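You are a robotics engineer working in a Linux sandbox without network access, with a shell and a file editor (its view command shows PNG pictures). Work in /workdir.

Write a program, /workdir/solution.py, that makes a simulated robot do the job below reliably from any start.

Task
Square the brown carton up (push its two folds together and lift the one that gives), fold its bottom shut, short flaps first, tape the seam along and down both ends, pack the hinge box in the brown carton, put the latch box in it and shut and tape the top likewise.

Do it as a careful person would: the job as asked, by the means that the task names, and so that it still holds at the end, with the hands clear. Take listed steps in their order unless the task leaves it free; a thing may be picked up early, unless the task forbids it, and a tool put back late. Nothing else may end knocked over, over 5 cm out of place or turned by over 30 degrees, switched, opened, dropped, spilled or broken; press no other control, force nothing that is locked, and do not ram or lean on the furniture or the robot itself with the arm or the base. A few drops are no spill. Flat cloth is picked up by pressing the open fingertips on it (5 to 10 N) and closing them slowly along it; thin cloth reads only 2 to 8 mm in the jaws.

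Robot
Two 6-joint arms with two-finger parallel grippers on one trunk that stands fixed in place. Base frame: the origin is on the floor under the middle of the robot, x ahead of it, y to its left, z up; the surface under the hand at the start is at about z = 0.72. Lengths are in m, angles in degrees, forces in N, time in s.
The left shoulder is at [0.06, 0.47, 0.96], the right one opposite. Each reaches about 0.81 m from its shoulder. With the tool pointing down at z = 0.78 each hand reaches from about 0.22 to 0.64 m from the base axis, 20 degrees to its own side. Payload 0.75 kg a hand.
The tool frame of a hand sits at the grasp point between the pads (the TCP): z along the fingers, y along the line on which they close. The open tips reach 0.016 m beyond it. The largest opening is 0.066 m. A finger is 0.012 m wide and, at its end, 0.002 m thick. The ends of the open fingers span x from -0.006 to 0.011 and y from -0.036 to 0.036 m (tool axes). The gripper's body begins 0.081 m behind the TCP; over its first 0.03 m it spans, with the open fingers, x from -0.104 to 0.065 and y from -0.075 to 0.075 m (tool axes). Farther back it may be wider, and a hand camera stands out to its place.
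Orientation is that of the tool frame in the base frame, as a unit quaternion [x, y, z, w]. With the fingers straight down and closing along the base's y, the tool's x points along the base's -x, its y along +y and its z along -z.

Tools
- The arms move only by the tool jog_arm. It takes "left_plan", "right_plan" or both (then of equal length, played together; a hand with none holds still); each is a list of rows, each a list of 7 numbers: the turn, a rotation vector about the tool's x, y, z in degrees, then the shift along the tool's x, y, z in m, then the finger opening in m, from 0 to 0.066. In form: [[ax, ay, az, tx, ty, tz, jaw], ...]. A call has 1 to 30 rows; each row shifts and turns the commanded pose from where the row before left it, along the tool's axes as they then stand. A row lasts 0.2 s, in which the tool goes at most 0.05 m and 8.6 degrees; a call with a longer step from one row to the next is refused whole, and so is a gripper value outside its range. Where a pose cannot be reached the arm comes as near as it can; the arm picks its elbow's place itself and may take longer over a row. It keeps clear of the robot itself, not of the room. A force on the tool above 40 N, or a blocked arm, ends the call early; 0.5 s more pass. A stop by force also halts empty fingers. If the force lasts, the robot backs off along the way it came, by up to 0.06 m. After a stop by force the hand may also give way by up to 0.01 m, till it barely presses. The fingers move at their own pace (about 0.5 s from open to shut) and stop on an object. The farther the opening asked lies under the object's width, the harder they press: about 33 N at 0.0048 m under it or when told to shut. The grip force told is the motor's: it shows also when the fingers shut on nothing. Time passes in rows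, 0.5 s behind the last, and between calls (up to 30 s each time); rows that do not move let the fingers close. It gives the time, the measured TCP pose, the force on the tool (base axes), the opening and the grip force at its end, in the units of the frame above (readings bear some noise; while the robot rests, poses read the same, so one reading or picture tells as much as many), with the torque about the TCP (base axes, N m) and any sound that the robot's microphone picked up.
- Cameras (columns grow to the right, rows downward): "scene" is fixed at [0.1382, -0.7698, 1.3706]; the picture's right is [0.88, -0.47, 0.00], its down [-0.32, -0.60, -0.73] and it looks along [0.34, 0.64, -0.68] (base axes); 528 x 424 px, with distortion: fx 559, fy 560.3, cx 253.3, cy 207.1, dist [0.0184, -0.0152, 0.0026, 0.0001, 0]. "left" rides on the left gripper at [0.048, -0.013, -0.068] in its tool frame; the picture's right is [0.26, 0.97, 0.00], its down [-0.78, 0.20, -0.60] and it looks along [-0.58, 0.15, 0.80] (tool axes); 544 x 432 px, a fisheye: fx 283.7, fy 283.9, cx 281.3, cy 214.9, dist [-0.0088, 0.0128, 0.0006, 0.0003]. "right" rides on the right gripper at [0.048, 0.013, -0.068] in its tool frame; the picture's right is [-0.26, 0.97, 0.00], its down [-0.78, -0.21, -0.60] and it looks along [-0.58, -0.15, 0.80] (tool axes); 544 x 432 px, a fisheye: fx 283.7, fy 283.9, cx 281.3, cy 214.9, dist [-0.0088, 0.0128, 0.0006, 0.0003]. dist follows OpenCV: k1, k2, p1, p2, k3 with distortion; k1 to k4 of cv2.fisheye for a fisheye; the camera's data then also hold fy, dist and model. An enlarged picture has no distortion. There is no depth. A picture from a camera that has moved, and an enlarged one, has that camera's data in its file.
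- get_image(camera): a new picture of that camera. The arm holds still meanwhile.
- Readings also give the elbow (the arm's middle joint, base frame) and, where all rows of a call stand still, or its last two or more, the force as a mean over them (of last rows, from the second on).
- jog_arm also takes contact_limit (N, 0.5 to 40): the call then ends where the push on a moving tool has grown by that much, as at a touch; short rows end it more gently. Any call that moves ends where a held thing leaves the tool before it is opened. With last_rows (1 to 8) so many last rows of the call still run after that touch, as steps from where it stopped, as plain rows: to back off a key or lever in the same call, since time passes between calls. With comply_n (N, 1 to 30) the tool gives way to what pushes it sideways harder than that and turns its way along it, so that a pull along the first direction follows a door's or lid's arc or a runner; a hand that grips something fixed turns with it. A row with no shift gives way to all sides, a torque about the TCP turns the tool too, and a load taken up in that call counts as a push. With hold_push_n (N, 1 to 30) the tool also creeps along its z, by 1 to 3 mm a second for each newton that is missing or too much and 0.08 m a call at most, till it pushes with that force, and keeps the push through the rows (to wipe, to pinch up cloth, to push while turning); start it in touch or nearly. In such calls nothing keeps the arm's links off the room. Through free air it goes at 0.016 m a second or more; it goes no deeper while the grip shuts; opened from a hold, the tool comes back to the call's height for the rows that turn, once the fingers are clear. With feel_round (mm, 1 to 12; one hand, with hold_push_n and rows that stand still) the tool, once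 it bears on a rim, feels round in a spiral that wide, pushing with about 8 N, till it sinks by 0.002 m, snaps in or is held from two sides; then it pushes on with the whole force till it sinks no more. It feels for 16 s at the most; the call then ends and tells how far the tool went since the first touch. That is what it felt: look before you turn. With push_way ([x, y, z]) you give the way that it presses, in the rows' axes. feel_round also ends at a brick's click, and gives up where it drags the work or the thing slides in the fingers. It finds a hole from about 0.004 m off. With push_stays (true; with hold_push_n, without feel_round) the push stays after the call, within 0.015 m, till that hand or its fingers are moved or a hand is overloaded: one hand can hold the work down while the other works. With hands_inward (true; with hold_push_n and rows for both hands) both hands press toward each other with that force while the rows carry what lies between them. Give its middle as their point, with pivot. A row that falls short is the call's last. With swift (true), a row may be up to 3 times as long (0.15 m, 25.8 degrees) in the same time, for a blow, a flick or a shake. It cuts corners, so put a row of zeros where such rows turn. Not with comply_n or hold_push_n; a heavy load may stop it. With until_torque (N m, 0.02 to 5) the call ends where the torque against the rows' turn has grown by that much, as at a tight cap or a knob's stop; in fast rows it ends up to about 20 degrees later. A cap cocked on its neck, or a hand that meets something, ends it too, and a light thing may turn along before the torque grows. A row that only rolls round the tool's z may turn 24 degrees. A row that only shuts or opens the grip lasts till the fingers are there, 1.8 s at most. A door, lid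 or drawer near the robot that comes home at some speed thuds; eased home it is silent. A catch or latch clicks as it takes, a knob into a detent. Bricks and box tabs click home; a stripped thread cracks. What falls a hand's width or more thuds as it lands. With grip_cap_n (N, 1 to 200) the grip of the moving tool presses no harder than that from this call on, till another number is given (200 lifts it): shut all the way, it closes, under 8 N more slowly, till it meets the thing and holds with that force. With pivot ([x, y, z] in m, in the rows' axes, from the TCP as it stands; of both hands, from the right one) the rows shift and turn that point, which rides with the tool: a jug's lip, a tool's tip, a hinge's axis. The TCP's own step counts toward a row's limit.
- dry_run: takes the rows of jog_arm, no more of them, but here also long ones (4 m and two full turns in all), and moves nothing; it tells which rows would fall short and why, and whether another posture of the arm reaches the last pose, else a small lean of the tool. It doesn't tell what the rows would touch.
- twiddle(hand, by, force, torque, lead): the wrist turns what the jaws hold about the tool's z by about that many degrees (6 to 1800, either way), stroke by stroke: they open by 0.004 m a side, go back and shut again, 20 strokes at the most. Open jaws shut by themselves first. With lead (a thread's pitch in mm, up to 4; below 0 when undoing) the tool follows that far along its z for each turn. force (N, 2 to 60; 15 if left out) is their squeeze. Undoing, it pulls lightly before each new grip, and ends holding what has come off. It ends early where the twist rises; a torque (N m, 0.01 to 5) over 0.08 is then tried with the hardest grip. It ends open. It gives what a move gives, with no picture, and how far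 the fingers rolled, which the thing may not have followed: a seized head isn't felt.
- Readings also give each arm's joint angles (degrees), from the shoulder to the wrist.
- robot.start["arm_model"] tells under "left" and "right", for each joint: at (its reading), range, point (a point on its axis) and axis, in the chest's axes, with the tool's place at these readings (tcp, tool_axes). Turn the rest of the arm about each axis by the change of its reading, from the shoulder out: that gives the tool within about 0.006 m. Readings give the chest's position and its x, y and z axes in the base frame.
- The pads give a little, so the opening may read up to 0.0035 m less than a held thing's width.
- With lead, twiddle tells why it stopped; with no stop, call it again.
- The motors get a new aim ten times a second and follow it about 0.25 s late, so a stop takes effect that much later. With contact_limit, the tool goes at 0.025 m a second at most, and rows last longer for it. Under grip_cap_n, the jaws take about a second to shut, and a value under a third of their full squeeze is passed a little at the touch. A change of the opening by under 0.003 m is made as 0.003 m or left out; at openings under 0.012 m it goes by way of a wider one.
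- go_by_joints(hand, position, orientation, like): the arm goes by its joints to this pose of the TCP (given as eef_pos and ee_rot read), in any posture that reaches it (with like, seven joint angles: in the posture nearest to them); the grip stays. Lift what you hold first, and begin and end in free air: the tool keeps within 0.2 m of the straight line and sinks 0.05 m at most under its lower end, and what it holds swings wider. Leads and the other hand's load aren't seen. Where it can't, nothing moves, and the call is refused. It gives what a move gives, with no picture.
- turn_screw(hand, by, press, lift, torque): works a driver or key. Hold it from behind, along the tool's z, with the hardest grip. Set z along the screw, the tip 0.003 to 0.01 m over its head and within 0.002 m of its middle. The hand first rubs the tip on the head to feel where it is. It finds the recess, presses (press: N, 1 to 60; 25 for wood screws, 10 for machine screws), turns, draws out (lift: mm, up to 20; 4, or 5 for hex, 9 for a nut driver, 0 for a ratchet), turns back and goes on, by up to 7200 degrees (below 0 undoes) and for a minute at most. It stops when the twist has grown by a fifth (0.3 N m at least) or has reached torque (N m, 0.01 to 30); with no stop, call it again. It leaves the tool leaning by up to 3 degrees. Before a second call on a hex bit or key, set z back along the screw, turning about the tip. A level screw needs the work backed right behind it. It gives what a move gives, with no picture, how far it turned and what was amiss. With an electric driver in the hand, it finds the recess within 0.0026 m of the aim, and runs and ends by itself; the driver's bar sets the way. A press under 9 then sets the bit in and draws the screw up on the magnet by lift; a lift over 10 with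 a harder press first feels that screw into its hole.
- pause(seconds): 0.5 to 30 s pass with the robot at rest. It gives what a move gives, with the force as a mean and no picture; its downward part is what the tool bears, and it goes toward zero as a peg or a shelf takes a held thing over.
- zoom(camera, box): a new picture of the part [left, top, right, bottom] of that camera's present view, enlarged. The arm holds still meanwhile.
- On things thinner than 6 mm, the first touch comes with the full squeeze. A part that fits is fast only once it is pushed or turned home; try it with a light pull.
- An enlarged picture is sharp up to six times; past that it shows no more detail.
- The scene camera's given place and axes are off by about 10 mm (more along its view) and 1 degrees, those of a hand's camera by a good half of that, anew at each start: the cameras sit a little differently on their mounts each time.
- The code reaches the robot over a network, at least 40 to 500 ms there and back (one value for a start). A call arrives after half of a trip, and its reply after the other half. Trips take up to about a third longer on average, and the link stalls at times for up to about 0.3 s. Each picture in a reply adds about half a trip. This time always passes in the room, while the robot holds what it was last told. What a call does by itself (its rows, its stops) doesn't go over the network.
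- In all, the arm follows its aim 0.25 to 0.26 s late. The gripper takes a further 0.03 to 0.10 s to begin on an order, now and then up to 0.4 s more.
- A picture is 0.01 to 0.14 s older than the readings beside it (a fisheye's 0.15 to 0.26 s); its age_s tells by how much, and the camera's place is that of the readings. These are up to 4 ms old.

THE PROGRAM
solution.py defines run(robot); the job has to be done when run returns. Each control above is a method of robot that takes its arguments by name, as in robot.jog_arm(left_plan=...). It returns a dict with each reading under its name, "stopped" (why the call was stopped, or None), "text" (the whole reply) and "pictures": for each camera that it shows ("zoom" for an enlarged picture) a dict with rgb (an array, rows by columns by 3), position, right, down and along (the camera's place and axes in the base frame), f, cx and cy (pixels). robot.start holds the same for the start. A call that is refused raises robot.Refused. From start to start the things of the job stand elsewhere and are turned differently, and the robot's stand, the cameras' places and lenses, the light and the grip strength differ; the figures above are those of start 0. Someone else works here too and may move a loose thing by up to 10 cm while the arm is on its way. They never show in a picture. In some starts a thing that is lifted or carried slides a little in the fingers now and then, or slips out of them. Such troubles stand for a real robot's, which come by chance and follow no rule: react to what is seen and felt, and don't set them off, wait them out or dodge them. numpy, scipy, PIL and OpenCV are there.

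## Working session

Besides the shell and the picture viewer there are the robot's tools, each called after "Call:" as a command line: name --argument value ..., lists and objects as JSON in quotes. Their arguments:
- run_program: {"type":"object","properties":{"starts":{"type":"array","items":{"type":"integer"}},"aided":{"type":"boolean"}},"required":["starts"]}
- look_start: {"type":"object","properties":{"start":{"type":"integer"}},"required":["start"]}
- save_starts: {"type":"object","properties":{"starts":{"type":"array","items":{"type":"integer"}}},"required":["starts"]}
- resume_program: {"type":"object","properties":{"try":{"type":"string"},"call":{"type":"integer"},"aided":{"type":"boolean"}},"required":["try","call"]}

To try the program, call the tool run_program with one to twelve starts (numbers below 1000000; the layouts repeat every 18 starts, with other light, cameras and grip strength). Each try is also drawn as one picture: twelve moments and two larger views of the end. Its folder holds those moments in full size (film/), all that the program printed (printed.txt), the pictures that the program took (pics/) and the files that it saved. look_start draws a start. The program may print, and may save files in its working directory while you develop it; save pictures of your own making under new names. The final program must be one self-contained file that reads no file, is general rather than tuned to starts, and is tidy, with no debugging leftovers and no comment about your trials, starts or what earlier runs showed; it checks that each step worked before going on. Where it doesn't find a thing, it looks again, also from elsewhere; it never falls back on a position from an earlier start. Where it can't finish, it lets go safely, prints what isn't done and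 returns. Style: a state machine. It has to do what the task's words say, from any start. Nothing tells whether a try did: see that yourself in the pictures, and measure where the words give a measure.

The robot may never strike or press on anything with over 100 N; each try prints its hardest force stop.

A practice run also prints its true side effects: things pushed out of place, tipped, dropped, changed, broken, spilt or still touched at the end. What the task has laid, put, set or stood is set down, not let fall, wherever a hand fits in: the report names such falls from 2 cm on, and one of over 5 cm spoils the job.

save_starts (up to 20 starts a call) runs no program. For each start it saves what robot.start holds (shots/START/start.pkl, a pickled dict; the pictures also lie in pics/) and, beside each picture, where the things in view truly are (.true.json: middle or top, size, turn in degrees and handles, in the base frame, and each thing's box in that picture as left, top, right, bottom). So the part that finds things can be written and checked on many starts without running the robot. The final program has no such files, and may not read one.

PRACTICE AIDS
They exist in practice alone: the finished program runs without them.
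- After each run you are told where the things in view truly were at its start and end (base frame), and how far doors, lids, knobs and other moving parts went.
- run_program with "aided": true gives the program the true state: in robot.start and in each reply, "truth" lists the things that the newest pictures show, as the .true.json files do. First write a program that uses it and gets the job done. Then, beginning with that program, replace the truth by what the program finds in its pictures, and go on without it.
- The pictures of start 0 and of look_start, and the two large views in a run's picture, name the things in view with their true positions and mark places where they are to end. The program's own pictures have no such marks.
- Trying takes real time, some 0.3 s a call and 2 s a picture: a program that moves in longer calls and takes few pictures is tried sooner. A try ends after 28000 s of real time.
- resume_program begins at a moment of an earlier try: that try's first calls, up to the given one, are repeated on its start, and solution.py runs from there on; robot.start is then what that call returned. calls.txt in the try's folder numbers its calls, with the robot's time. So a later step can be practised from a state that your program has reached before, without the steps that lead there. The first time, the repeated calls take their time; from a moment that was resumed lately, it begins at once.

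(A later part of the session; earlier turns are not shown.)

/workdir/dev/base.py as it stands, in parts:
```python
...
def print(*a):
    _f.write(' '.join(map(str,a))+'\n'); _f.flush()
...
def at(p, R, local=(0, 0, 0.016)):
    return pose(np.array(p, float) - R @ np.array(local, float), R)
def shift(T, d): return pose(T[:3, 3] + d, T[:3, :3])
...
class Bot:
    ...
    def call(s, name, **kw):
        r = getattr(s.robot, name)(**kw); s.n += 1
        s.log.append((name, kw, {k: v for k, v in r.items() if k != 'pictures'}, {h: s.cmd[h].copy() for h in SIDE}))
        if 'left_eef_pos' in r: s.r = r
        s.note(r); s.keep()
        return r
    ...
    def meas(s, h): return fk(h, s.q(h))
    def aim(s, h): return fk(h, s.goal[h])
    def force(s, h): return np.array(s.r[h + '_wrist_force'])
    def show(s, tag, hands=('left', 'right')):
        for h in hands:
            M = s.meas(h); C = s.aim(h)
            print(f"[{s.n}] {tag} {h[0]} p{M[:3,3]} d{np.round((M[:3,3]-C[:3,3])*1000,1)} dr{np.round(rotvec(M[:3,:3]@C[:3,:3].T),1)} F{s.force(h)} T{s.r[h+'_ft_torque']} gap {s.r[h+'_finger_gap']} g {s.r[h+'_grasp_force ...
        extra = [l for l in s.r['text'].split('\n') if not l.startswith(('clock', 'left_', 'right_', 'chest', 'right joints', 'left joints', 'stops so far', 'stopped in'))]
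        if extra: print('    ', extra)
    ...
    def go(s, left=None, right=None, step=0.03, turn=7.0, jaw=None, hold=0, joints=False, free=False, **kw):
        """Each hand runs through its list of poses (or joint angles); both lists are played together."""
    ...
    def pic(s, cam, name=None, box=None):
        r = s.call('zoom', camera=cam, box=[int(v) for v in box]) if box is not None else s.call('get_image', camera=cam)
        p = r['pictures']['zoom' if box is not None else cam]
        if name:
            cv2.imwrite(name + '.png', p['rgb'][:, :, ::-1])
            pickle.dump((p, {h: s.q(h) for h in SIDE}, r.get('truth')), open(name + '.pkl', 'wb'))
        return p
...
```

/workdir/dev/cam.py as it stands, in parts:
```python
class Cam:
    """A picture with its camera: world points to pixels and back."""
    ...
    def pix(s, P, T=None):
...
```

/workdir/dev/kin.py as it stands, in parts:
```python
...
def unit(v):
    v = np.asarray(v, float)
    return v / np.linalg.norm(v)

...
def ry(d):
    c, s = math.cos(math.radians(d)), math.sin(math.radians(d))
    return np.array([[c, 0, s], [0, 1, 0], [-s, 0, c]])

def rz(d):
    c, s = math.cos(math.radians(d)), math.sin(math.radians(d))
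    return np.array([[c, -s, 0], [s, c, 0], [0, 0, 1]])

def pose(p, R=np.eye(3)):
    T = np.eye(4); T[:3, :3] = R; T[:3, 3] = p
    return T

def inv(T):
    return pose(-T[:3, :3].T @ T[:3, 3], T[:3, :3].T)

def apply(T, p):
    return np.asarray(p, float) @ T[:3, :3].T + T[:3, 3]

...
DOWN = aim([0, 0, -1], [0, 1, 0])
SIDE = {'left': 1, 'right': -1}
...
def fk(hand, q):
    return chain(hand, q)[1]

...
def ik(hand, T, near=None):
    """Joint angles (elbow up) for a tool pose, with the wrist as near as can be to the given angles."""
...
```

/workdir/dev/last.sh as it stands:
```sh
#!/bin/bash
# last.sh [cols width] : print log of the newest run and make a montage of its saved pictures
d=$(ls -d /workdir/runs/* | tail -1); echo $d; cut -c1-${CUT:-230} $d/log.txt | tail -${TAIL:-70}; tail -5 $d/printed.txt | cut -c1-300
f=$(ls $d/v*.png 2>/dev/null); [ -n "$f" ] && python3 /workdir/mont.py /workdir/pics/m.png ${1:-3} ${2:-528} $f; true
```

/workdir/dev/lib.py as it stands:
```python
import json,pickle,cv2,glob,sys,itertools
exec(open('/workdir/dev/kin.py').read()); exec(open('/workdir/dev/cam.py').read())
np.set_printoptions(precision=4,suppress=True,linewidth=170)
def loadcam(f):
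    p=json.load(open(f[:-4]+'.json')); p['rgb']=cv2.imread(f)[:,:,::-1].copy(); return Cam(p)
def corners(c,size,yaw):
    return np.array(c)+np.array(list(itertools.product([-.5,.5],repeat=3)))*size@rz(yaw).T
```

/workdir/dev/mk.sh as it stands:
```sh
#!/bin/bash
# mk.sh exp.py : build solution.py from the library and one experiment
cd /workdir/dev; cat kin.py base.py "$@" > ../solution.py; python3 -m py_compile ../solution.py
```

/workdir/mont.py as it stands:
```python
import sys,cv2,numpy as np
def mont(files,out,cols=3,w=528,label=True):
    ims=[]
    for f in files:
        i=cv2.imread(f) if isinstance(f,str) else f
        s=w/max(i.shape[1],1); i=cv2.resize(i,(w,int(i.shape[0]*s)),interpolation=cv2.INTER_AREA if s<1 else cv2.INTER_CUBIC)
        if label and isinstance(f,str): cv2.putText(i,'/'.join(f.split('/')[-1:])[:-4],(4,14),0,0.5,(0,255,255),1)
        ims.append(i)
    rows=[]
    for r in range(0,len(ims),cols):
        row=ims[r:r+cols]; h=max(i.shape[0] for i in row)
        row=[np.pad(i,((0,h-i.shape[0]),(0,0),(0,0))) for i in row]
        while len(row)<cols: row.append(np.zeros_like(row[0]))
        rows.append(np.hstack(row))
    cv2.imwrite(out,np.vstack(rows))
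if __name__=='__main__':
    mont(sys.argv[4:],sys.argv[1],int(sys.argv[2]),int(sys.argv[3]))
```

View /workdir/pics/m.png

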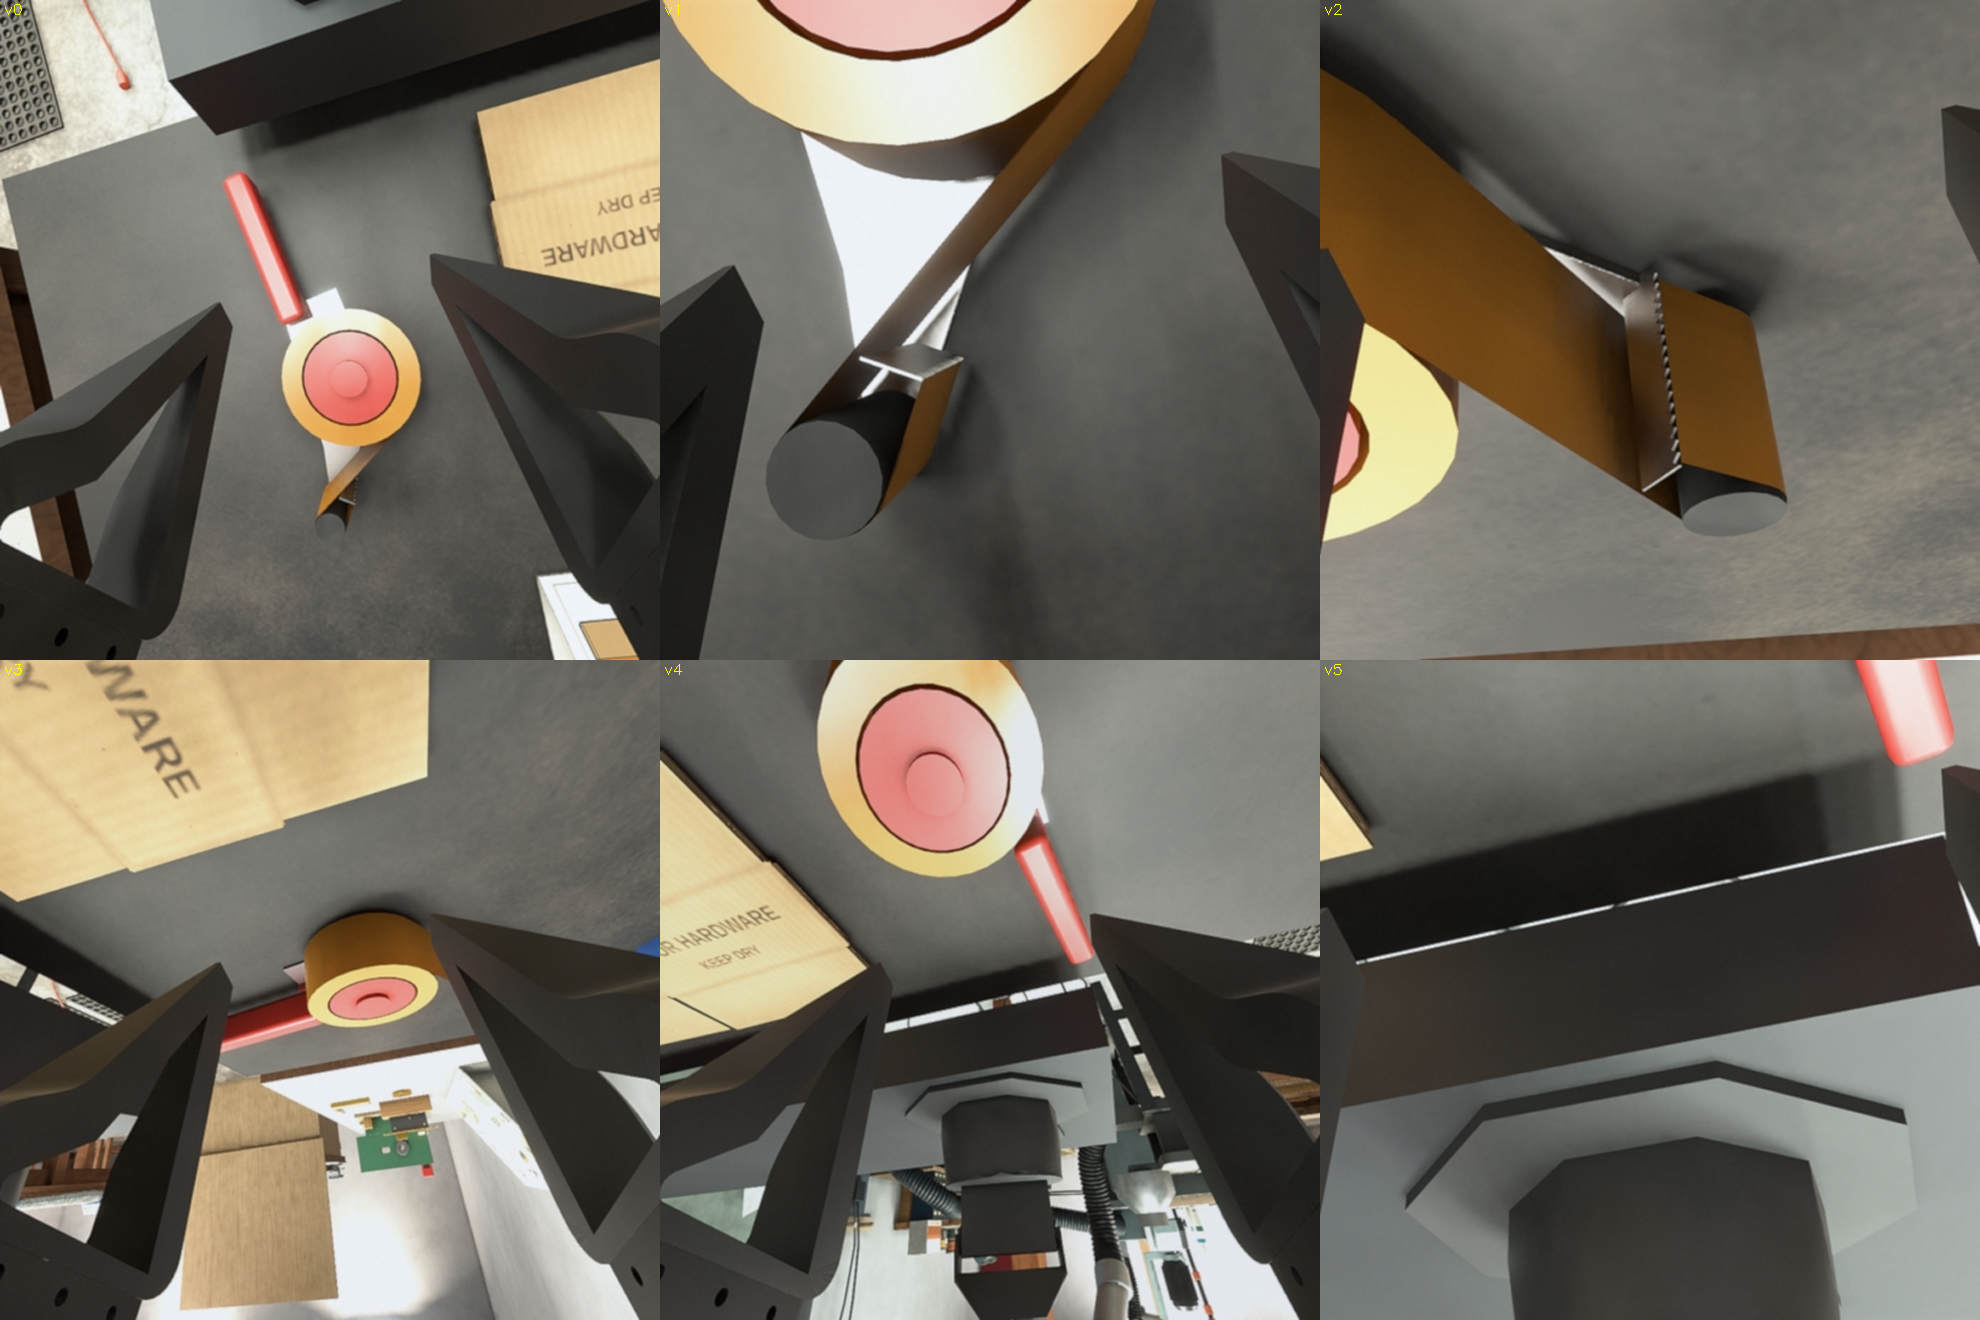

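```bash
cd /workdir/dev && cat > an6.py <<'EOF'
from lib import *
import pickle,cv2
def mount(h):
    s = SIDE[h]; u, _, v = np.linalg.svd(np.column_stack([[0.26 * s, 0.97, 0], [-0.78, 0.205 * s, -0.6], [-0.58, 0.15 * s, 0.8]]))
    return pose([0.048, -0.013 * s, -0.068], u @ v)
OFF0={'left':[0.55,0.76,-0.96,-2.36,1.49,-1.82],'right':[1.22,-0.01,0.62,-3.03,-1.77,-5.37]}
G=pose([0.354,-0.556,0],rz(10))
def load(n):
    p,q,t=pickle.load(open('/workdir/runs/018_start0/%s.pkl'%n,'rb')); c=Cam(p)
    q=q['right']; c.T=fk('right',q)@inv(fk('right',q-OFF0['right']))@c.told
    return c
def rect(c,z,x0=-0.18,x1=0.18,y0=-0.08,y1=0.08,s=4000):
    X,Y=np.meshgrid(np.arange(x0,x1,1/s),np.arange(y1,y0,-1/s))
    P=apply(G,np.stack([X,Y,X*0+z],-1)); uv=c.pix(P).astype(np.float32)
    im=cv2.remap(c.rgb[:,:,::-1].copy(),uv[...,0],uv[...,1],cv2.INTER_LINEAR)
    for x in np.arange(x0,x1,0.02):
        u=int(round((x-x0)*s)); cv2.line(im,(u,0),(u,9999),(0,255,0),1); cv2.putText(im,'%d'%round(x*1000),(u+2,12),0,0.4,(0,255,255))
    for y in np.arange(y0,y1,0.02):
        v=int(round((y1-y)*s)); cv2.line(im,(0,v),(9999,v),(0,255,0),1); cv2.putText(im,'%d'%round(y*1000),(2,v-2),0,0.4,(0,255,255))
    return im
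c0=load('v0'); c1=load('v1')
a=rect(c0,0.772); b=rect(c0,0.723); 
cv2.imwrite('/workdir/pics/m.png',np.vstack([a,np.hstack([rect(c1,0.772,0.0,0.18),rect(c1,0.723,0.0,0.18)])[:,:a.shape[1]],b]))
EOF
python3 an6.py
```

```text
(no output)
```

View /workdir/pics/m.png

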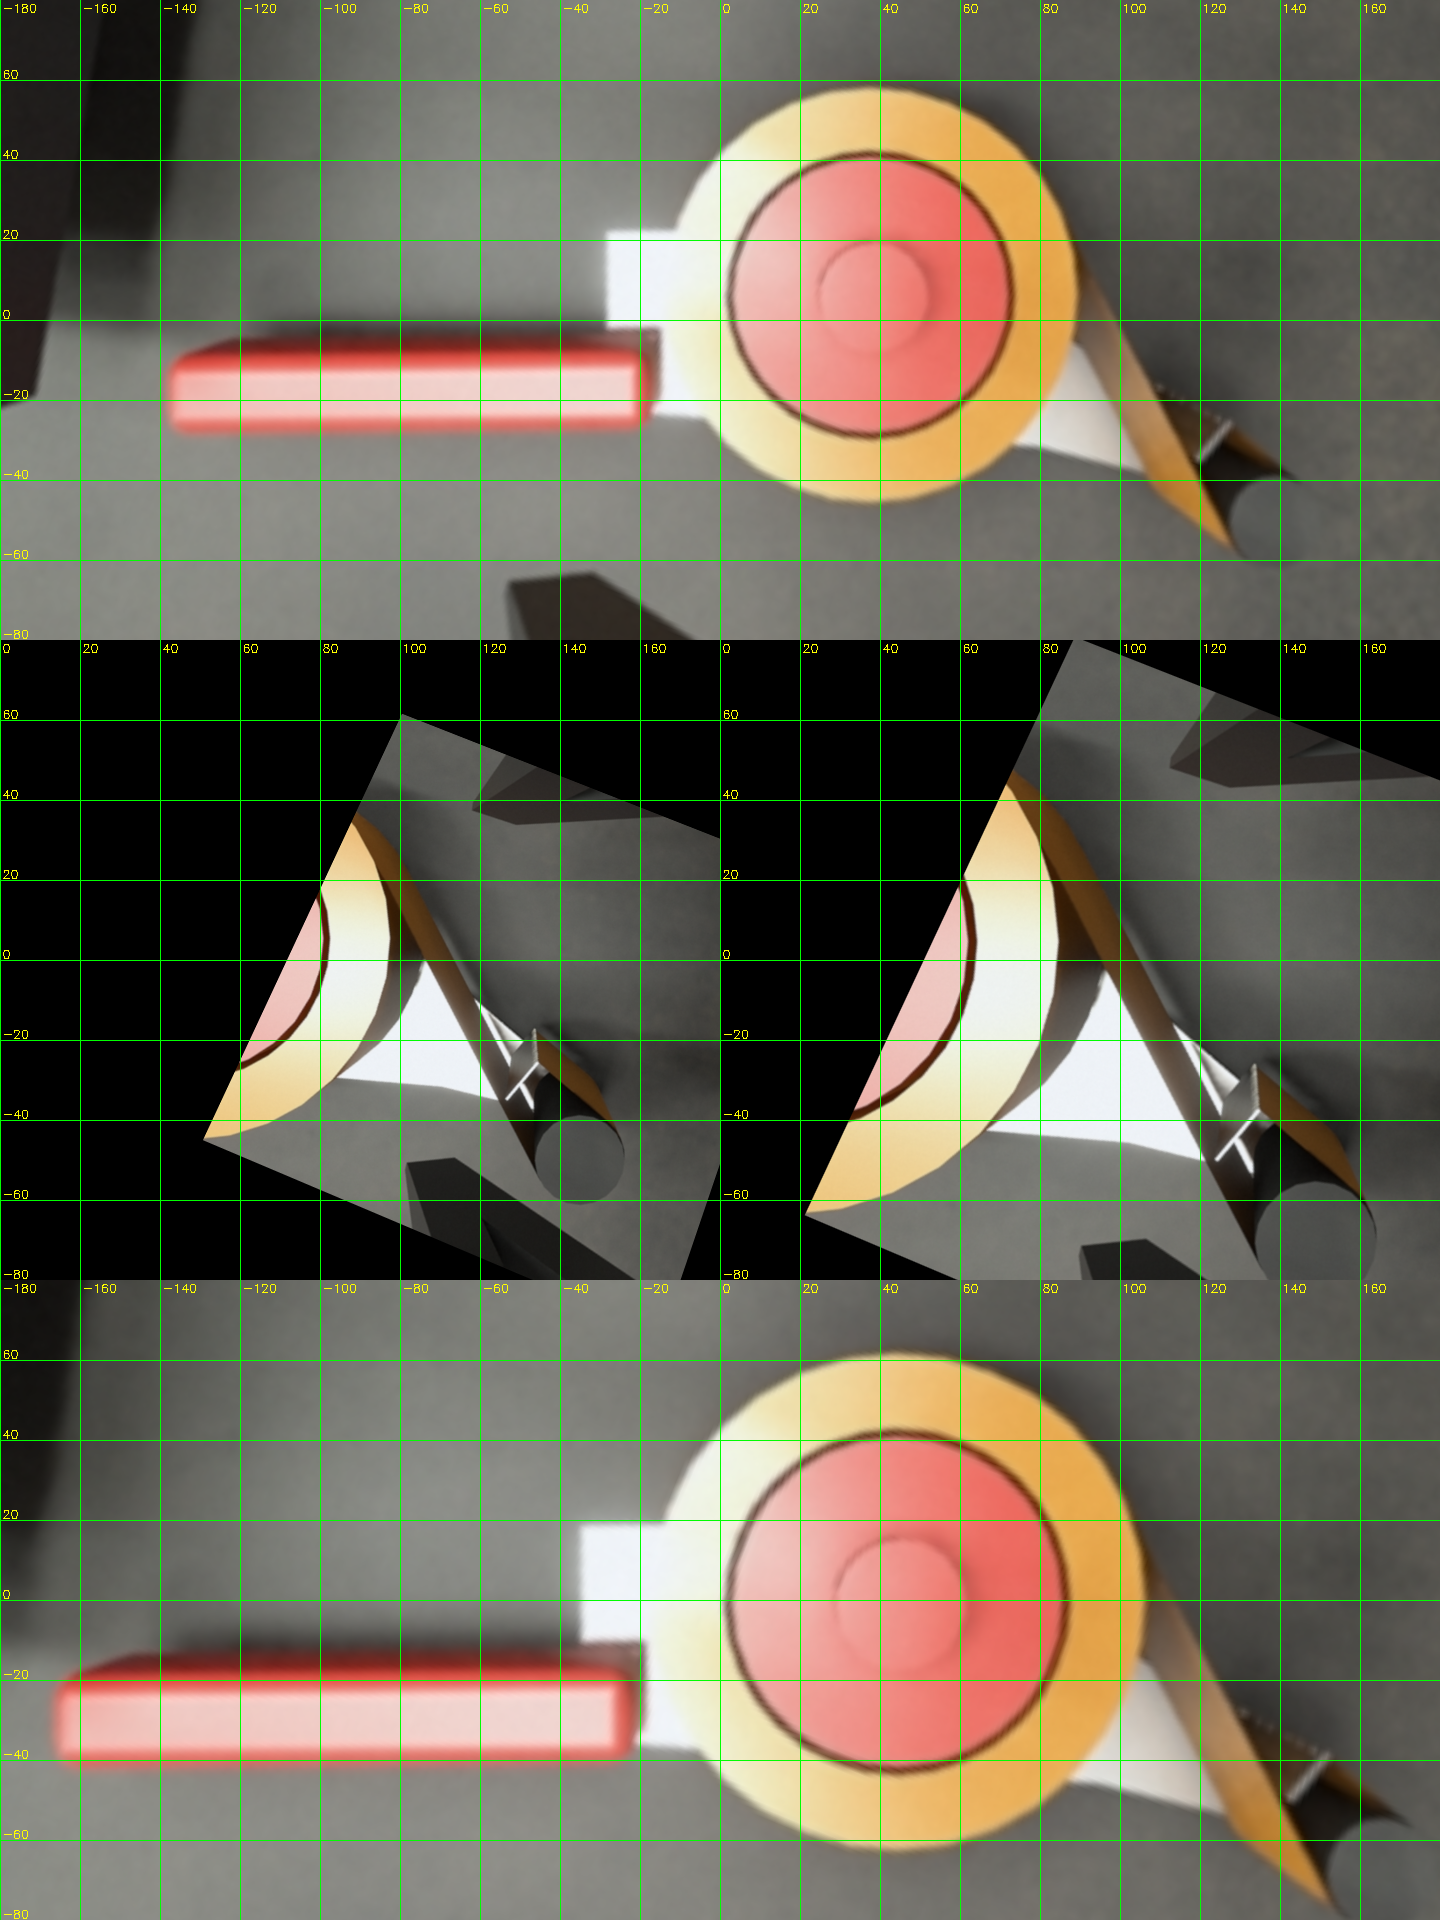

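```bash
cd /workdir/dev && cat > e7.py <<'EOF'
def run(robot):
    b = Bot(robot,OFF0)
    G=pose([0.354,-0.556,0.749],rz(10)); H=pose([-0.055,-0.017,-0.006],DOWN)
    T=G@H
    def gun(tag):
        t=b.truth.get('red tape gun'); E=b.meas('right')@inv(H)
        print(b.n,tag,t and (t['centre'],t['yaw'],t['tilt'],t['handles']),'exp',E[:3,3],apply(E,[-0.093,-0.017,0]),'gap',b.r['right_finger_gap'],b.r['right_grasp_force'],b.force('right'),b.r['right_ft_torque'],b.r['stopped'] or '')
    b.go(right=[at([0.35,-0.45,0.98],DOWN),shift(T,[0,0,0.12])],joints=True,jaw={'right':0.05},free=True)
    b.pic('right','v0'); gun('over')
    b.go(right=T,step=0.02); gun('down')
    b.go(jaw={'right':0.0},hold=4); gun('shut'); b.pic('right','v1')
    b.go(right=shift(T,[0,0,0.03]),step=0.006); gun('lift')
    b.go(right=shift(T,[0.05,0.03,0.15]),step=0.02); gun('lift'); b.call('pause',seconds=5); gun('wait')
    b.pic('scene','v2')
    R=aim([0.5,0.87,0],[-0.87,0.5,0])
    U=pose([0.42,-0.25,1.05],R)
    b.go(right=[shift(T,[0.08,0.08,0.3]),U],joints=True,hold=2); gun('up'); b.show('up',['right'])
    b.pic('scene','v3'); b.pic('right','v4');  gun('up')
EOF
./mk.sh e7.py
```

```text
(no output)
```

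Call:
run_program --starts '[0]' --aided true

```text
start 0: the program ran to its end; ended at 27 s after 13 calls; force stops 0; side effects: pk gun is still touched; picture: runs/019_start0/film.png
truly, at the start (base frame, m): brown carton middle [0.32, -0.135, 0.722], turned -90.0 degrees; hinge box middle [0.394, 0.201, 0.734], turned -170.0 degrees; brown carton inside top [0.28, -0.135, 0.798], turned -90.0 degrees; latch box middle [0.444, 0.1, 0.737], turned 175.0 degrees; brown carton left wall middle [0.32, -0.1, 0.728], turned to 2.0 degrees (shut 90.0, open 0.0); brown carton left top flap middle [0.4, -0.1, 0.728], turned to 0.0 degrees (shut 90.0, open 0.0); brown carton left bottom flap middle [0.24, -0.1, 0.728], turned to 0.0 degrees (shut 90.0, open 0.0); brown carton front top flap middle [0.404, -0.135, 0.722], turned to 0.0 degrees (shut 90.0, open 0.0); brown carton front bottom flap middle [0.236, -0.135, 0.722], turned to 0.0 degrees (shut 90.0, open 0.0); brown carton back wall middle [0.32, -0.285, 0.731], turned to 178.0 degrees (shut 90.0, open 0.0); brown carton back top flap middle [0.404, -0.285, 0.731], turned to 0.0 degrees (shut 90.0, open 0.0); brown carton back bottom flap middle [0.236, -0.285, 0.731], turned to 0.0 degrees (shut 90.0, open 0.0); brown carton right wall middle [0.32, -0.32, 0.724], turned to 2.0 degrees (shut 90.0, open 0.0); brown carton right top flap middle [0.4, -0.32, 0.724], turned to -0.0 degrees (shut 90.0, open 0.0); brown carton right bottom flap middle [0.24, -0.32, 0.724], turned to -0.0 degrees (shut 90.0, open 0.0); leaflet middle [0.699, -0.21, 0.853], turned -90.0 degrees
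truly, at the end (base frame, m): brown carton middle [0.32, -0.135, 0.722], turned -90.0 degrees; hinge box middle [0.394, 0.201, 0.734], turned -170.0 degrees; brown carton inside top [0.28, -0.135, 0.798], turned -90.0 degrees; latch box middle [0.444, 0.1, 0.737], turned 175.0 degrees; red tape gun middle [0.417, -0.207, 1.094], turned 59.0 degrees; brown carton back top flap middle [0.404, -0.285, 0.731], turned to 0.0 degrees (shut 90.0, open 0.0); brown carton right top flap middle [0.4, -0.32, 0.724], turned to -0.0 degrees (shut 90.0, open 0.0); brown carton back wall middle [0.32, -0.285, 0.731], turned to 178.0 degrees (shut 90.0, open 0.0); brown carton left wall middle [0.32, -0.1, 0.728], turned to 2.0 degrees (shut 90.0, open 0.0); brown carton left top flap middle [0.4, -0.1, 0.728], turned to 0.0 degrees (shut 90.0, open 0.0); brown carton right wall middle [0.32, -0.32, 0.724], turned to 2.0 degrees (shut 90.0, open 0.0); brown carton front top flap middle [0.404, -0.135, 0.722], turned to 0.0 degrees (shut 90.0, open 0.0); brown carton left bottom flap middle [0.24, -0.1, 0.728], turned to 0.0 degrees (shut 90.0, open 0.0); brown carton back bottom flap middle [0.236, -0.285, 0.731], turned to 0.0 degrees (shut 90.0, open 0.0); brown carton right bottom flap middle [0.24, -0.32, 0.724], turned to -0.0 degrees (shut 90.0, open 0.0); leaflet middle [0.699, -0.21, 0.853], turned -90.0 degrees
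truly, parts that move: brown carton left wall turns from 90 (shut) to 0 (open) degrees: 2 at the start, 2 to 2 on the way, 2 at the end; brown carton left top flap turns from 90 (shut) to 0 (open) degrees: 0 at the start, 0 to 0 on the way, 0 at the end; brown carton left bottom flap turns from 90 (shut) to 0 (open) degrees: 0 at the start, 0 to 0 on the way, 0 at the end; brown carton front top flap turns from 90 (shut) to 0 (open) degrees: 0 at the start, 0 to 0 on the way, 0 at the end; brown carton front bottom flap turns from 90 (shut) to 0 (open) degrees: 0 at the start, 0 to 0 on the way, 0 at the end; brown carton back wall turns from 90 (shut) to 0 (open) degrees: 178 at the start, 178 to 178 on the way, 178 at the end; brown carton back top flap turns from 90 (shut) to 0 (open) degrees: 0 at the start, 0 to 0 on the way, 0 at the end; brown carton back bottom flap turns from 90 (shut) to 0 (open) degrees: 0 at the start, 0 to 0 on the way, 0 at the end
```

```bash
cd /workdir/dev && CUT=400 ./last.sh 3 528
```

```text
/workdir/runs/019_start0
2 over ([0.354, -0.556, 0.749], 10.0, 0, [[0.265, -0.589, 0.749]]) exp [ 0.3519 -0.5508  0.8651] [ 0.2631 -0.5832  0.8648] gap 0.0501 0.1 [0.6 0.3 5.8] [0.09, 0.26, -0.03] 
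3 down ([0.354, -0.556, 0.749], 10.0, 0, [[0.265, -0.589, 0.749]]) exp [ 0.3518 -0.5545  0.7487] [ 0.2631 -0.5874  0.7489] gap 0.0501 0.0 [-2.6  3.1  4.5] [0.11, 0.26, 0.04] 
4 shut ([0.354, -0.554, 0.749], 9.0, 0, [[0.265, -0.586, 0.749]]) exp [ 0.3526 -0.5552  0.7482] [ 0.2639 -0.588   0.748 ] gap 0.0217 33.3 [-2.5  0.6  5.9] [0.18, 0.1, -0.01] 
6 lift ([0.353, -0.552, 0.768], 9.0, 7, [[0.265, -0.584, 0.78]]) exp [ 0.3504 -0.5528  0.7747] [ 0.262  -0.5861  0.7752] gap 0.0217 33.4 [  4.5  -1.9 -12.6] [-0.31, 0.02, 0.01] 
7 lift ([0.398, -0.526, 0.854], 9.0, 38, [[0.328, -0.555, 0.912]]) exp [ 0.4011 -0.5259  0.8942] [ 0.3124 -0.5587  0.8951] gap 0.0216 33.1 [  0.9  -1.7 -11.4] [-0.25, 0.09, 0.07] 
8 wait ([0.399, -0.526, 0.856], 9.0, 38, [[0.329, -0.554, 0.914]]) exp [ 0.4023 -0.5258  0.8966] [ 0.3137 -0.5588  0.8971] gap 0.0216 33.4 [ 3.8 -2.5 -9.8] [-0.25, 0.13, 0.07] 
11 up ([0.417, -0.207, 1.095], 59.0, 51, [[0.401, -0.267, 1.022]]) exp [ 0.3984 -0.2455  1.0939] [ 0.4117 -0.256   1.0009] gap 0.0216 32.5 [-0.4  0.8  0.5] [-0.38, 0.21, -0.29] 
[11] up r p[ 0.4153 -0.2499  1.0387] d[ -4.7   0.1 -11.3] dr[-1.3  1.   0.7] F[-0.4  0.8  0.5] T[-0.38, 0.21, -0.29] gap 0.0216 g 32.5 q[ 10.  -1. 137. -60. -63.  37.] 
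13 up ([0.417, -0.207, 1.094], 59.0, 51, [[0.401, -0.267, 1.022]]) exp [ 0.3984 -0.2455  1.0939] [ 0.4117 -0.256   1.0009] gap 0.0216 32.5 [-0.4  0.8  0.5] [-0.38, 0.21, -0.29] 
```

View /workdir/pics/m.png

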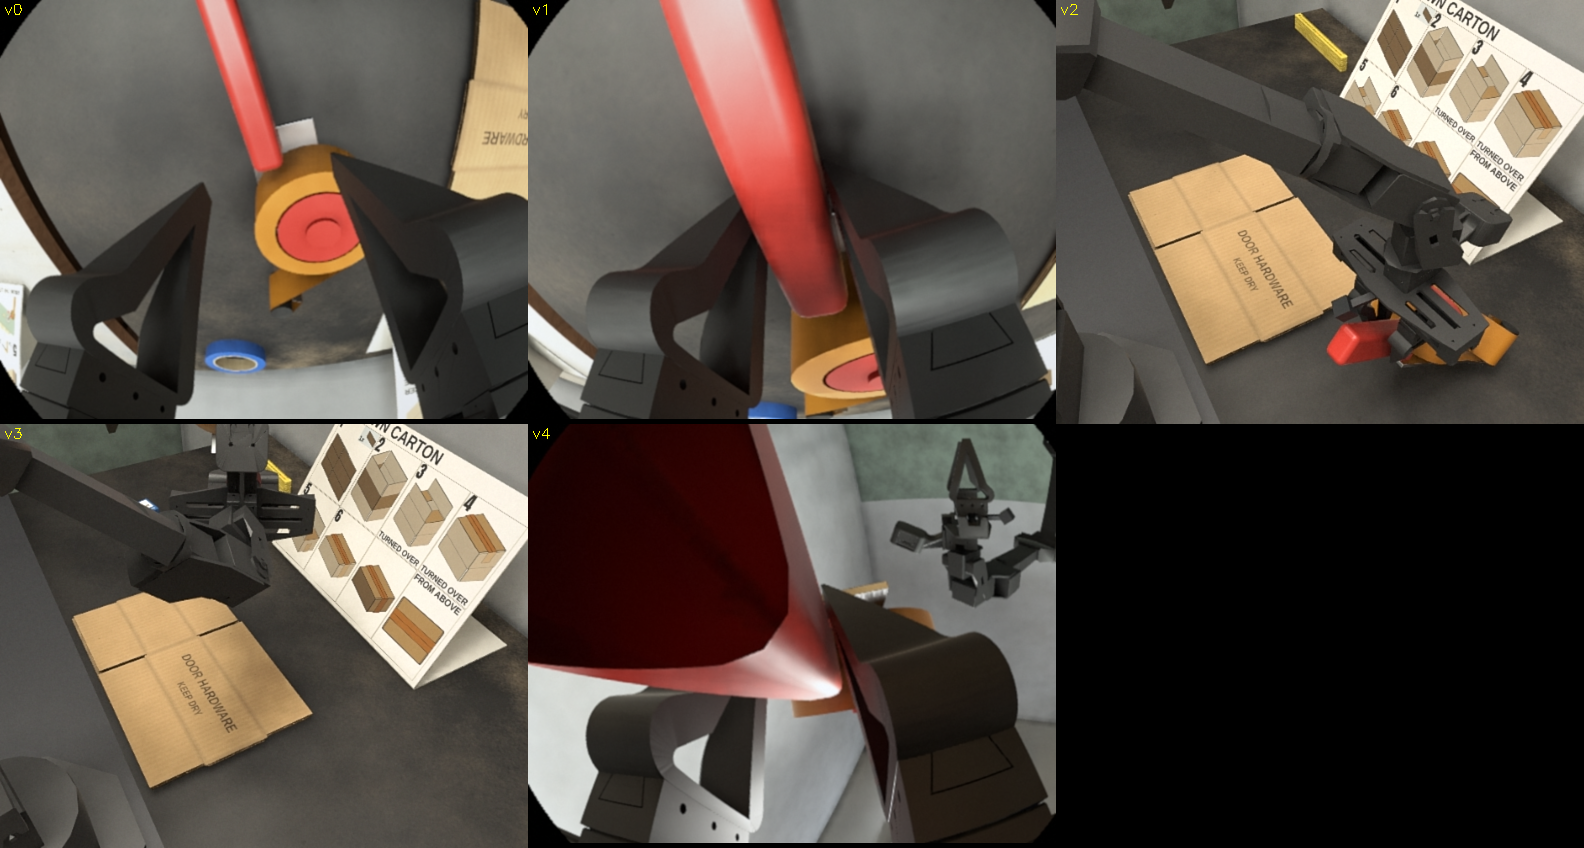

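```bash
cd /workdir/dev && cat > e7.py <<'EOF'
def run(robot):
    b = Bot(robot,OFF0)
    b.go(right=[at([0.35,-0.45,0.98],DOWN),at([0.33,-0.56,0.86],DOWN)],joints=True,jaw={'right':0.045},free=True)
    b.pic('right','v0')
    for i,(tilt,x,z) in enumerate([(0,-0.047,-0.006),(0,-0.047,-0.012),(30,-0.032,-0.008),(30,-0.032,-0.014),(40,-0.03,-0.010),(30,-0.036,-0.022)]):
        t=b.truth['red tape gun']; G=pose(t['centre'],rz(t['yaw'])); H=at([x,-0.017,z],ry(-tilt)@DOWN); T=G@H
        def gun(tag):
            t=b.truth.get('red tape gun'); E=b.meas('right')@inv(H)
            print(b.n,i,tag,t and (t['centre'],t['yaw'],t['tilt'],t['handles']),'exp',E[:3,3],'gap',b.r['right_finger_gap'],b.r['right_grasp_force'],b.force('right'),b.r['right_ft_torque'],b.r['stopped'] or '')
        b.go(right=shift(T,[0,0,0.05]),free=True)
        b.go(right=T,step=0.012)
        b.go(jaw={'right':0.0},hold=4); gun('shut'); b.pic('right','v%d'%i)
        b.go(right=shift(T,[0,0,0.04]),step=0.008); gun('lift')
        b.call('pause',seconds=5); gun('wait')
        b.go(right=shift(T,[0,0,0.001]),step=0.008); b.go(jaw={'right':0.045},hold=3)
        b.go(right=shift(T,[0,0,0.05]),step=0.012)
EOF
./mk.sh e7.py
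```

```text
(no output)
```

Call:
run_program --starts '[0]' --aided true

```text
start 0: the program ran to its end; ended at 112 s after 56 calls; force stops 0; side effects: none; picture: runs/020_start0/film.png
truly, at the start (base frame, m): brown carton middle [0.32, -0.135, 0.722], turned -90.0 degrees; hinge box middle [0.394, 0.201, 0.734], turned -170.0 degrees; brown carton inside top [0.28, -0.135, 0.798], turned -90.0 degrees; latch box middle [0.444, 0.1, 0.737], turned 175.0 degrees; brown carton left wall middle [0.32, -0.1, 0.728], turned to 2.0 degrees (shut 90.0, open 0.0); brown carton left top flap middle [0.4, -0.1, 0.728], turned to 0.0 degrees (shut 90.0, open 0.0); brown carton left bottom flap middle [0.24, -0.1, 0.728], turned to 0.0 degrees (shut 90.0, open 0.0); brown carton front top flap middle [0.404, -0.135, 0.722], turned to 0.0 degrees (shut 90.0, open 0.0); brown carton front bottom flap middle [0.236, -0.135, 0.722], turned to 0.0 degrees (shut 90.0, open 0.0); brown carton back wall middle [0.32, -0.285, 0.731], turned to 178.0 degrees (shut 90.0, open 0.0); brown carton back top flap middle [0.404, -0.285, 0.731], turned to 0.0 degrees (shut 90.0, open 0.0); brown carton back bottom flap middle [0.236, -0.285, 0.731], turned to 0.0 degrees (shut 90.0, open 0.0); brown carton right wall middle [0.32, -0.32, 0.724], turned to 2.0 degrees (shut 90.0, open 0.0); brown carton right top flap middle [0.4, -0.32, 0.724], turned to -0.0 degrees (shut 90.0, open 0.0); brown carton right bottom flap middle [0.24, -0.32, 0.724], turned to -0.0 degrees (shut 90.0, open 0.0); leaflet middle [0.699, -0.21, 0.853], turned -90.0 degrees
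truly, at the end (base frame, m): brown carton middle [0.32, -0.135, 0.722], turned -90.0 degrees; hinge box middle [0.394, 0.201, 0.734], turned -170.0 degrees; brown carton inside top [0.28, -0.135, 0.798], turned -90.0 degrees; latch box middle [0.444, 0.1, 0.737], turned 175.0 degrees; red tape gun middle [0.355, -0.561, 0.749], turned 0.0 degrees; brown carton right wall middle [0.32, -0.32, 0.724], turned to 2.0 degrees (shut 90.0, open 0.0); brown carton right top flap middle [0.4, -0.32, 0.724], turned to -0.0 degrees (shut 90.0, open 0.0); brown carton back wall middle [0.32, -0.285, 0.731], turned to 178.0 degrees (shut 90.0, open 0.0); brown carton back bottom flap middle [0.236, -0.285, 0.731], turned to 0.0 degrees (shut 90.0, open 0.0); brown carton back top flap middle [0.404, -0.285, 0.731], turned to 0.0 degrees (shut 90.0, open 0.0); brown carton left wall middle [0.32, -0.1, 0.728], turned to 2.0 degrees (shut 90.0, open 0.0); brown carton left top flap middle [0.4, -0.1, 0.728], turned to 0.0 degrees (shut 90.0, open 0.0); brown carton left bottom flap middle [0.24, -0.1, 0.728], turned to 0.0 degrees (shut 90.0, open 0.0); brown carton front top flap middle [0.404, -0.135, 0.722], turned to 0.0 degrees (shut 90.0, open 0.0); brown carton front bottom flap middle [0.236, -0.135, 0.722], turned to 0.0 degrees (shut 90.0, open 0.0); masking tape middle [0.73, -0.68, 0.732], turned -74.0 degrees
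truly, parts that move: brown carton left wall turns from 90 (shut) to 0 (open) degrees: 2 at the start, 2 to 2 on the way, 2 at the end; brown carton left top flap turns from 90 (shut) to 0 (open) degrees: 0 at the start, 0 to 0 on the way, 0 at the end; brown carton left bottom flap turns from 90 (shut) to 0 (open) degrees: 0 at the start, 0 to 0 on the way, 0 at the end; brown carton front top flap turns from 90 (shut) to 0 (open) degrees: 0 at the start, 0 to 0 on the way, 0 at the end; brown carton front bottom flap turns from 90 (shut) to 0 (open) degrees: 0 at the start, 0 to 0 on the way, 0 at the end; brown carton back wall turns from 90 (shut) to 0 (open) degrees: 178 at the start, 178 to 178 on the way, 178 at the end; brown carton back top flap turns from 90 (shut) to 0 (open) degrees: 0 at the start, 0 to 0 on the way, 0 at the end; brown carton back bottom flap turns from 90 (shut) to 0 (open) degrees: 0 at the start, 0 to 0 on the way, 0 at the end
```

```bash
cd /workdir/dev && CUT=400 ./last.sh 3 528
```

```text
/workdir/runs/020_start0
5 0 shut ([0.354, -0.555, 0.749], 9.0, 0, [[0.265, -0.587, 0.749]]) exp [ 0.3549 -0.5561  0.7464] gap 0.0217 32.9 [-0.3 -1.5  6.3] [0.13, 0.05, -0.01] 
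7 0 lift ([0.354, -0.556, 0.778], 9.0, 12, [[0.266, -0.588, 0.797]]) exp [ 0.3552 -0.5563  0.7856] gap 0.0218 33.0 [  2.1  -1.7 -12.5] [-0.2, 0.07, -0.03] 
8 0 wait ([0.355, -0.556, 0.779], 9.0, 12, [[0.267, -0.588, 0.798]]) exp [ 0.3562 -0.5565  0.787 ] gap 0.0217 32.9 [  3.   -1.5 -11.6] [-0.19, 0.07, 0.0] 
14 1 shut ([0.355, -0.553, 0.749], 6.0, 0, [[0.264, -0.58, 0.749]]) exp [ 0.353  -0.5532  0.7476] gap 0.0217 32.9 [-3.4  1.3  6.6] [-0.16, -0.33, -0.03] 
16 1 lift ([0.355, -0.553, 0.776], 7.0, 11, [[0.266, -0.582, 0.794]]) exp [ 0.3532 -0.554   0.785 ] gap 0.0218 32.3 [ -1.4   0.5 -13.4] [-0.21, 0.07, -0.05] 
17 1 wait ([0.357, -0.555, 0.778], 7.0, 11, [[0.268, -0.583, 0.796]]) exp [ 0.3553 -0.5553  0.7871] gap 0.0217 32.6 [  0.9   0.1 -11.1] [-0.17, 0.12, -0.02] 
23 2 shut ([0.357, -0.556, 0.749], 6.0, 0, [[0.266, -0.583, 0.749]]) exp [ 0.3595 -0.5576  0.7503] gap 0.0217 32.6 [-4.7  2.9  2.6] [0.1, -0.21, 0.04] 
25 2 lift ([0.352, -0.555, 0.784], 5.0, 2, [[0.261, -0.581, 0.788]]) exp [ 0.3547 -0.5557  0.7864] gap 0.0217 32.9 [  4.7  -5.4 -12.1] [0.09, 0.03, 0.05] 
26 2 wait ([0.352, -0.555, 0.785], 5.0, 2, [[0.26, -0.58, 0.788]]) exp [ 0.3543 -0.5555  0.7869] gap 0.0217 32.8 [  3.   -4.7 -11. ] [0.0, 0.09, 0.04] 
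32 3 shut ([0.357, -0.557, 0.749], 5.0, 0, [[0.265, -0.582, 0.749]]) exp [ 0.3612 -0.5574  0.7494] gap 0.0218 33.0 [-3.6  3.1  3.7] [0.02, -0.22, -0.02] 
34 3 lift ([0.352, -0.556, 0.781], 4.0, 6, [[0.26, -0.58, 0.791]]) exp [ 0.3551 -0.5563  0.7848] gap 0.0218 32.5 [  6.6  -5.6 -12.7] [0.05, 0.03, 0.07] 
35 3 wait ([0.352, -0.556, 0.778], 4.0, 12, [[0.262, -0.579, 0.796]]) exp [ 0.3545 -0.5558  0.7853] gap 0.0218 33.2 [  3.8  -4.8 -12.1] [-0.02, 0.02, 0.05] 
!! limit right [ -42.    9.  156.  120.   32. -182.] [ -42.   26.  158.  136.   41. -162.]
!! limit right [ -42.   26.  156.  136.   41. -182.] [ -42.   26.  156.  136.   41. -182.]
41 4 shut ([0.356, -0.56, 0.749], 4.0, 0, [[0.264, -0.585, 0.749]]) exp [ 0.3613 -0.5632  0.7516] gap 0.0224 33.1 [-1.3  2.4  6.3] [0.12, 0.06, -0.33] 
!! limit right [ -42.   12.  156.  124.   34. -182.] [ -42.   26.  158.  136.   41. -167.]
43 4 lift ([0.349, -0.557, 0.783], 3.0, 2, [[0.257, -0.579, 0.786]]) exp [ 0.3539 -0.5577  0.7858] gap 0.0217 33.1 [  3.6  -4.8 -16.4] [-0.07, -0.05, 0.01] 
44 4 wait ([0.348, -0.556, 0.783], 3.0, 2, [[0.256, -0.578, 0.787]]) exp [ 0.3531 -0.5568  0.7862] gap 0.0217 33.4 [  3.4  -3.6 -12. ] [-0.12, 0.36, -0.11] 
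!! limit right [ -42.   12.  156.  124.   34. -182.] [ -42.   25.  158.  135.   41. -167.]
!! limit right [ -42.   25.  156.  135.   41. -182.] [ -42.   25.  156.  135.   41. -182.]
!! limit right [ -42.    9.  156.  120.   32. -182.] [ -42.   25.  158.  135.   41. -162.]
!! limit right [ -36.    7.  154.  111.   19. -176.] [ -36.   23.  155.  139.   27. -146.]
!! limit right [ -36.   23.  154.  139.   27. -176.] [ -36.   23.  154.  139.   27. -176.]
50 5 shut ([0.356, -0.562, 0.749], 1.0, 0, [[0.263, -0.581, 0.749]]) exp [ 0.3591 -0.563   0.7492] gap 0.0218 33.6 [-6.1  2.2  5.7] [0.1, -0.32, 0.16] 
!! limit right [ -36.   10.  154.  119.   20. -176.] [ -36.   23.  155.  139.   27. -154.]
52 5 lift ([0.35, -0.559, 0.78], 0.0, 7, [[0.258, -0.576, 0.791]]) exp [ 0.3519 -0.5595  0.7845] gap 0.0218 33.4 [  4.6  -5.3 -12.6] [-0.01, 0.01, 0.01] 
53 5 wait ([0.35, -0.558, 0.78], 0.0, 7, [[0.257, -0.575, 0.792]]) exp [ 0.3511 -0.5587  0.7849] gap 0.0218 33.1 [  2.6  -4.2 -12.4] [-0.05, 0.06, 0.02] 
!! limit right [ -36.   10.  154.  119.   20. -175.] [ -36.   22.  155.  139.   27. -154.]
!! limit right [ -36.   22.  154.  139.   27. -175.] [ -36.   22.  154.  139.   27. -175.]
!! limit right [ -36.    7.  154.  111.   19. -175.] [ -36.   22.  155.  139.   27. -146.]
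```

```bash
cd /workdir/dev && cat > gunlib.py <<'EOF'
ROLLER=np.array([0.1415,-0.0505,0.0]); UP=np.array([0,0,1.0])
def gun_at(p,t,g):
    t=unit(t); c,s=np.cos(np.radians(g)),np.sin(np.radians(g))
    x=-c*UP-s*t; y=-c*t+s*UP
    return at(p,np.column_stack([x,y,np.cross(x,y)]),ROLLER)
HG=at([-0.032,-0.017,-0.008],ry(-30)@DOWN)
def gunsay(b,tag,H=HG):
    t=b.truth.get('red tape gun'); E=b.meas('right')@inv(H)
    print(b.n,tag,'roller',apply(E,ROLLER),'err mm c',np.round((t['centre']-E[:3,3])*1000),'h',np.round((t['handles'][0]-apply(E,[-0.093,-0.017,0]))*1000),'gap',b.r['right_finger_gap'],'F',b.force('right'),b.r['right_ft_torque'],b.r['stopped'] or '',[l for l in b.r['text'].split('\n') if not l.startswith(('clock', 'left_', 'right_', 'chest', 'right joints', 'left joints', 'stops so far', 'stopped in'))] or '')
EOF
cat > e8.py <<'EOF'
def run(robot):
    b = Bot(robot,OFF0)
    G=pose([0.354,-0.556,0.749],rz(10)); T=G@HG
    RL=aim([0,-1,-1],[1,0,0]); print(RL)
    if RL[2,0]>0: RL=RL@rz(180)
    print(ik('left',at([0.42,-0.05,0.73],RL),b.goal['left']))
    b.go(right=[at([0.35,-0.45,0.98],DOWN),at([0.33,-0.56,0.86],DOWN)],left=[at([0.40,0.03,0.95],RL),at([0.40,-0.04,0.8],RL)],joints=True,jaw={'right':0.045,'left':0.0},free=True)
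    b.go(right=shift(T,[0,0,0.05]),free=True)
    b.go(right=T,left=at([0.40,-0.045,0.724],RL),step=0.012)
    b.go(jaw={'right':0.0},hold=4); b.pic('right'); gunsay(b,'shut')
    b.go(right=shift(T,[0,0,0.1]),step=0.01); gunsay(b,'lift')
    t=[-0.5,0.87,0]; P0=np.array([0.42,-0.35,0.732+0.012]); P1=P0+0.13*unit(t)
    U=gun_at(P0+[0,0,0.06],t,30)@HG; print(ik('right',U,b.goal['right']),ik('right',U))
    b.go(right=[shift(T,[0.08,0.05,0.22]),U],joints=True,hold=2,step=0.02,turn=5); gunsay(b,'up'); b.show('up')
    b.pic('scene','v0'); b.pic('left','v1'); 
    for dz in (0.02,0.01,0.005,0.002,0.0,-0.002,-0.004):
        b.go(right=gun_at(P0+[0,0,dz],t,30)@HG,step=0.005); gunsay(b,'down%g'%dz)
    b.pic('scene','v2'); b.pic('left','v3')
EOF
./mk.sh gunlib.py e8.py
```

```text
(no output)
```

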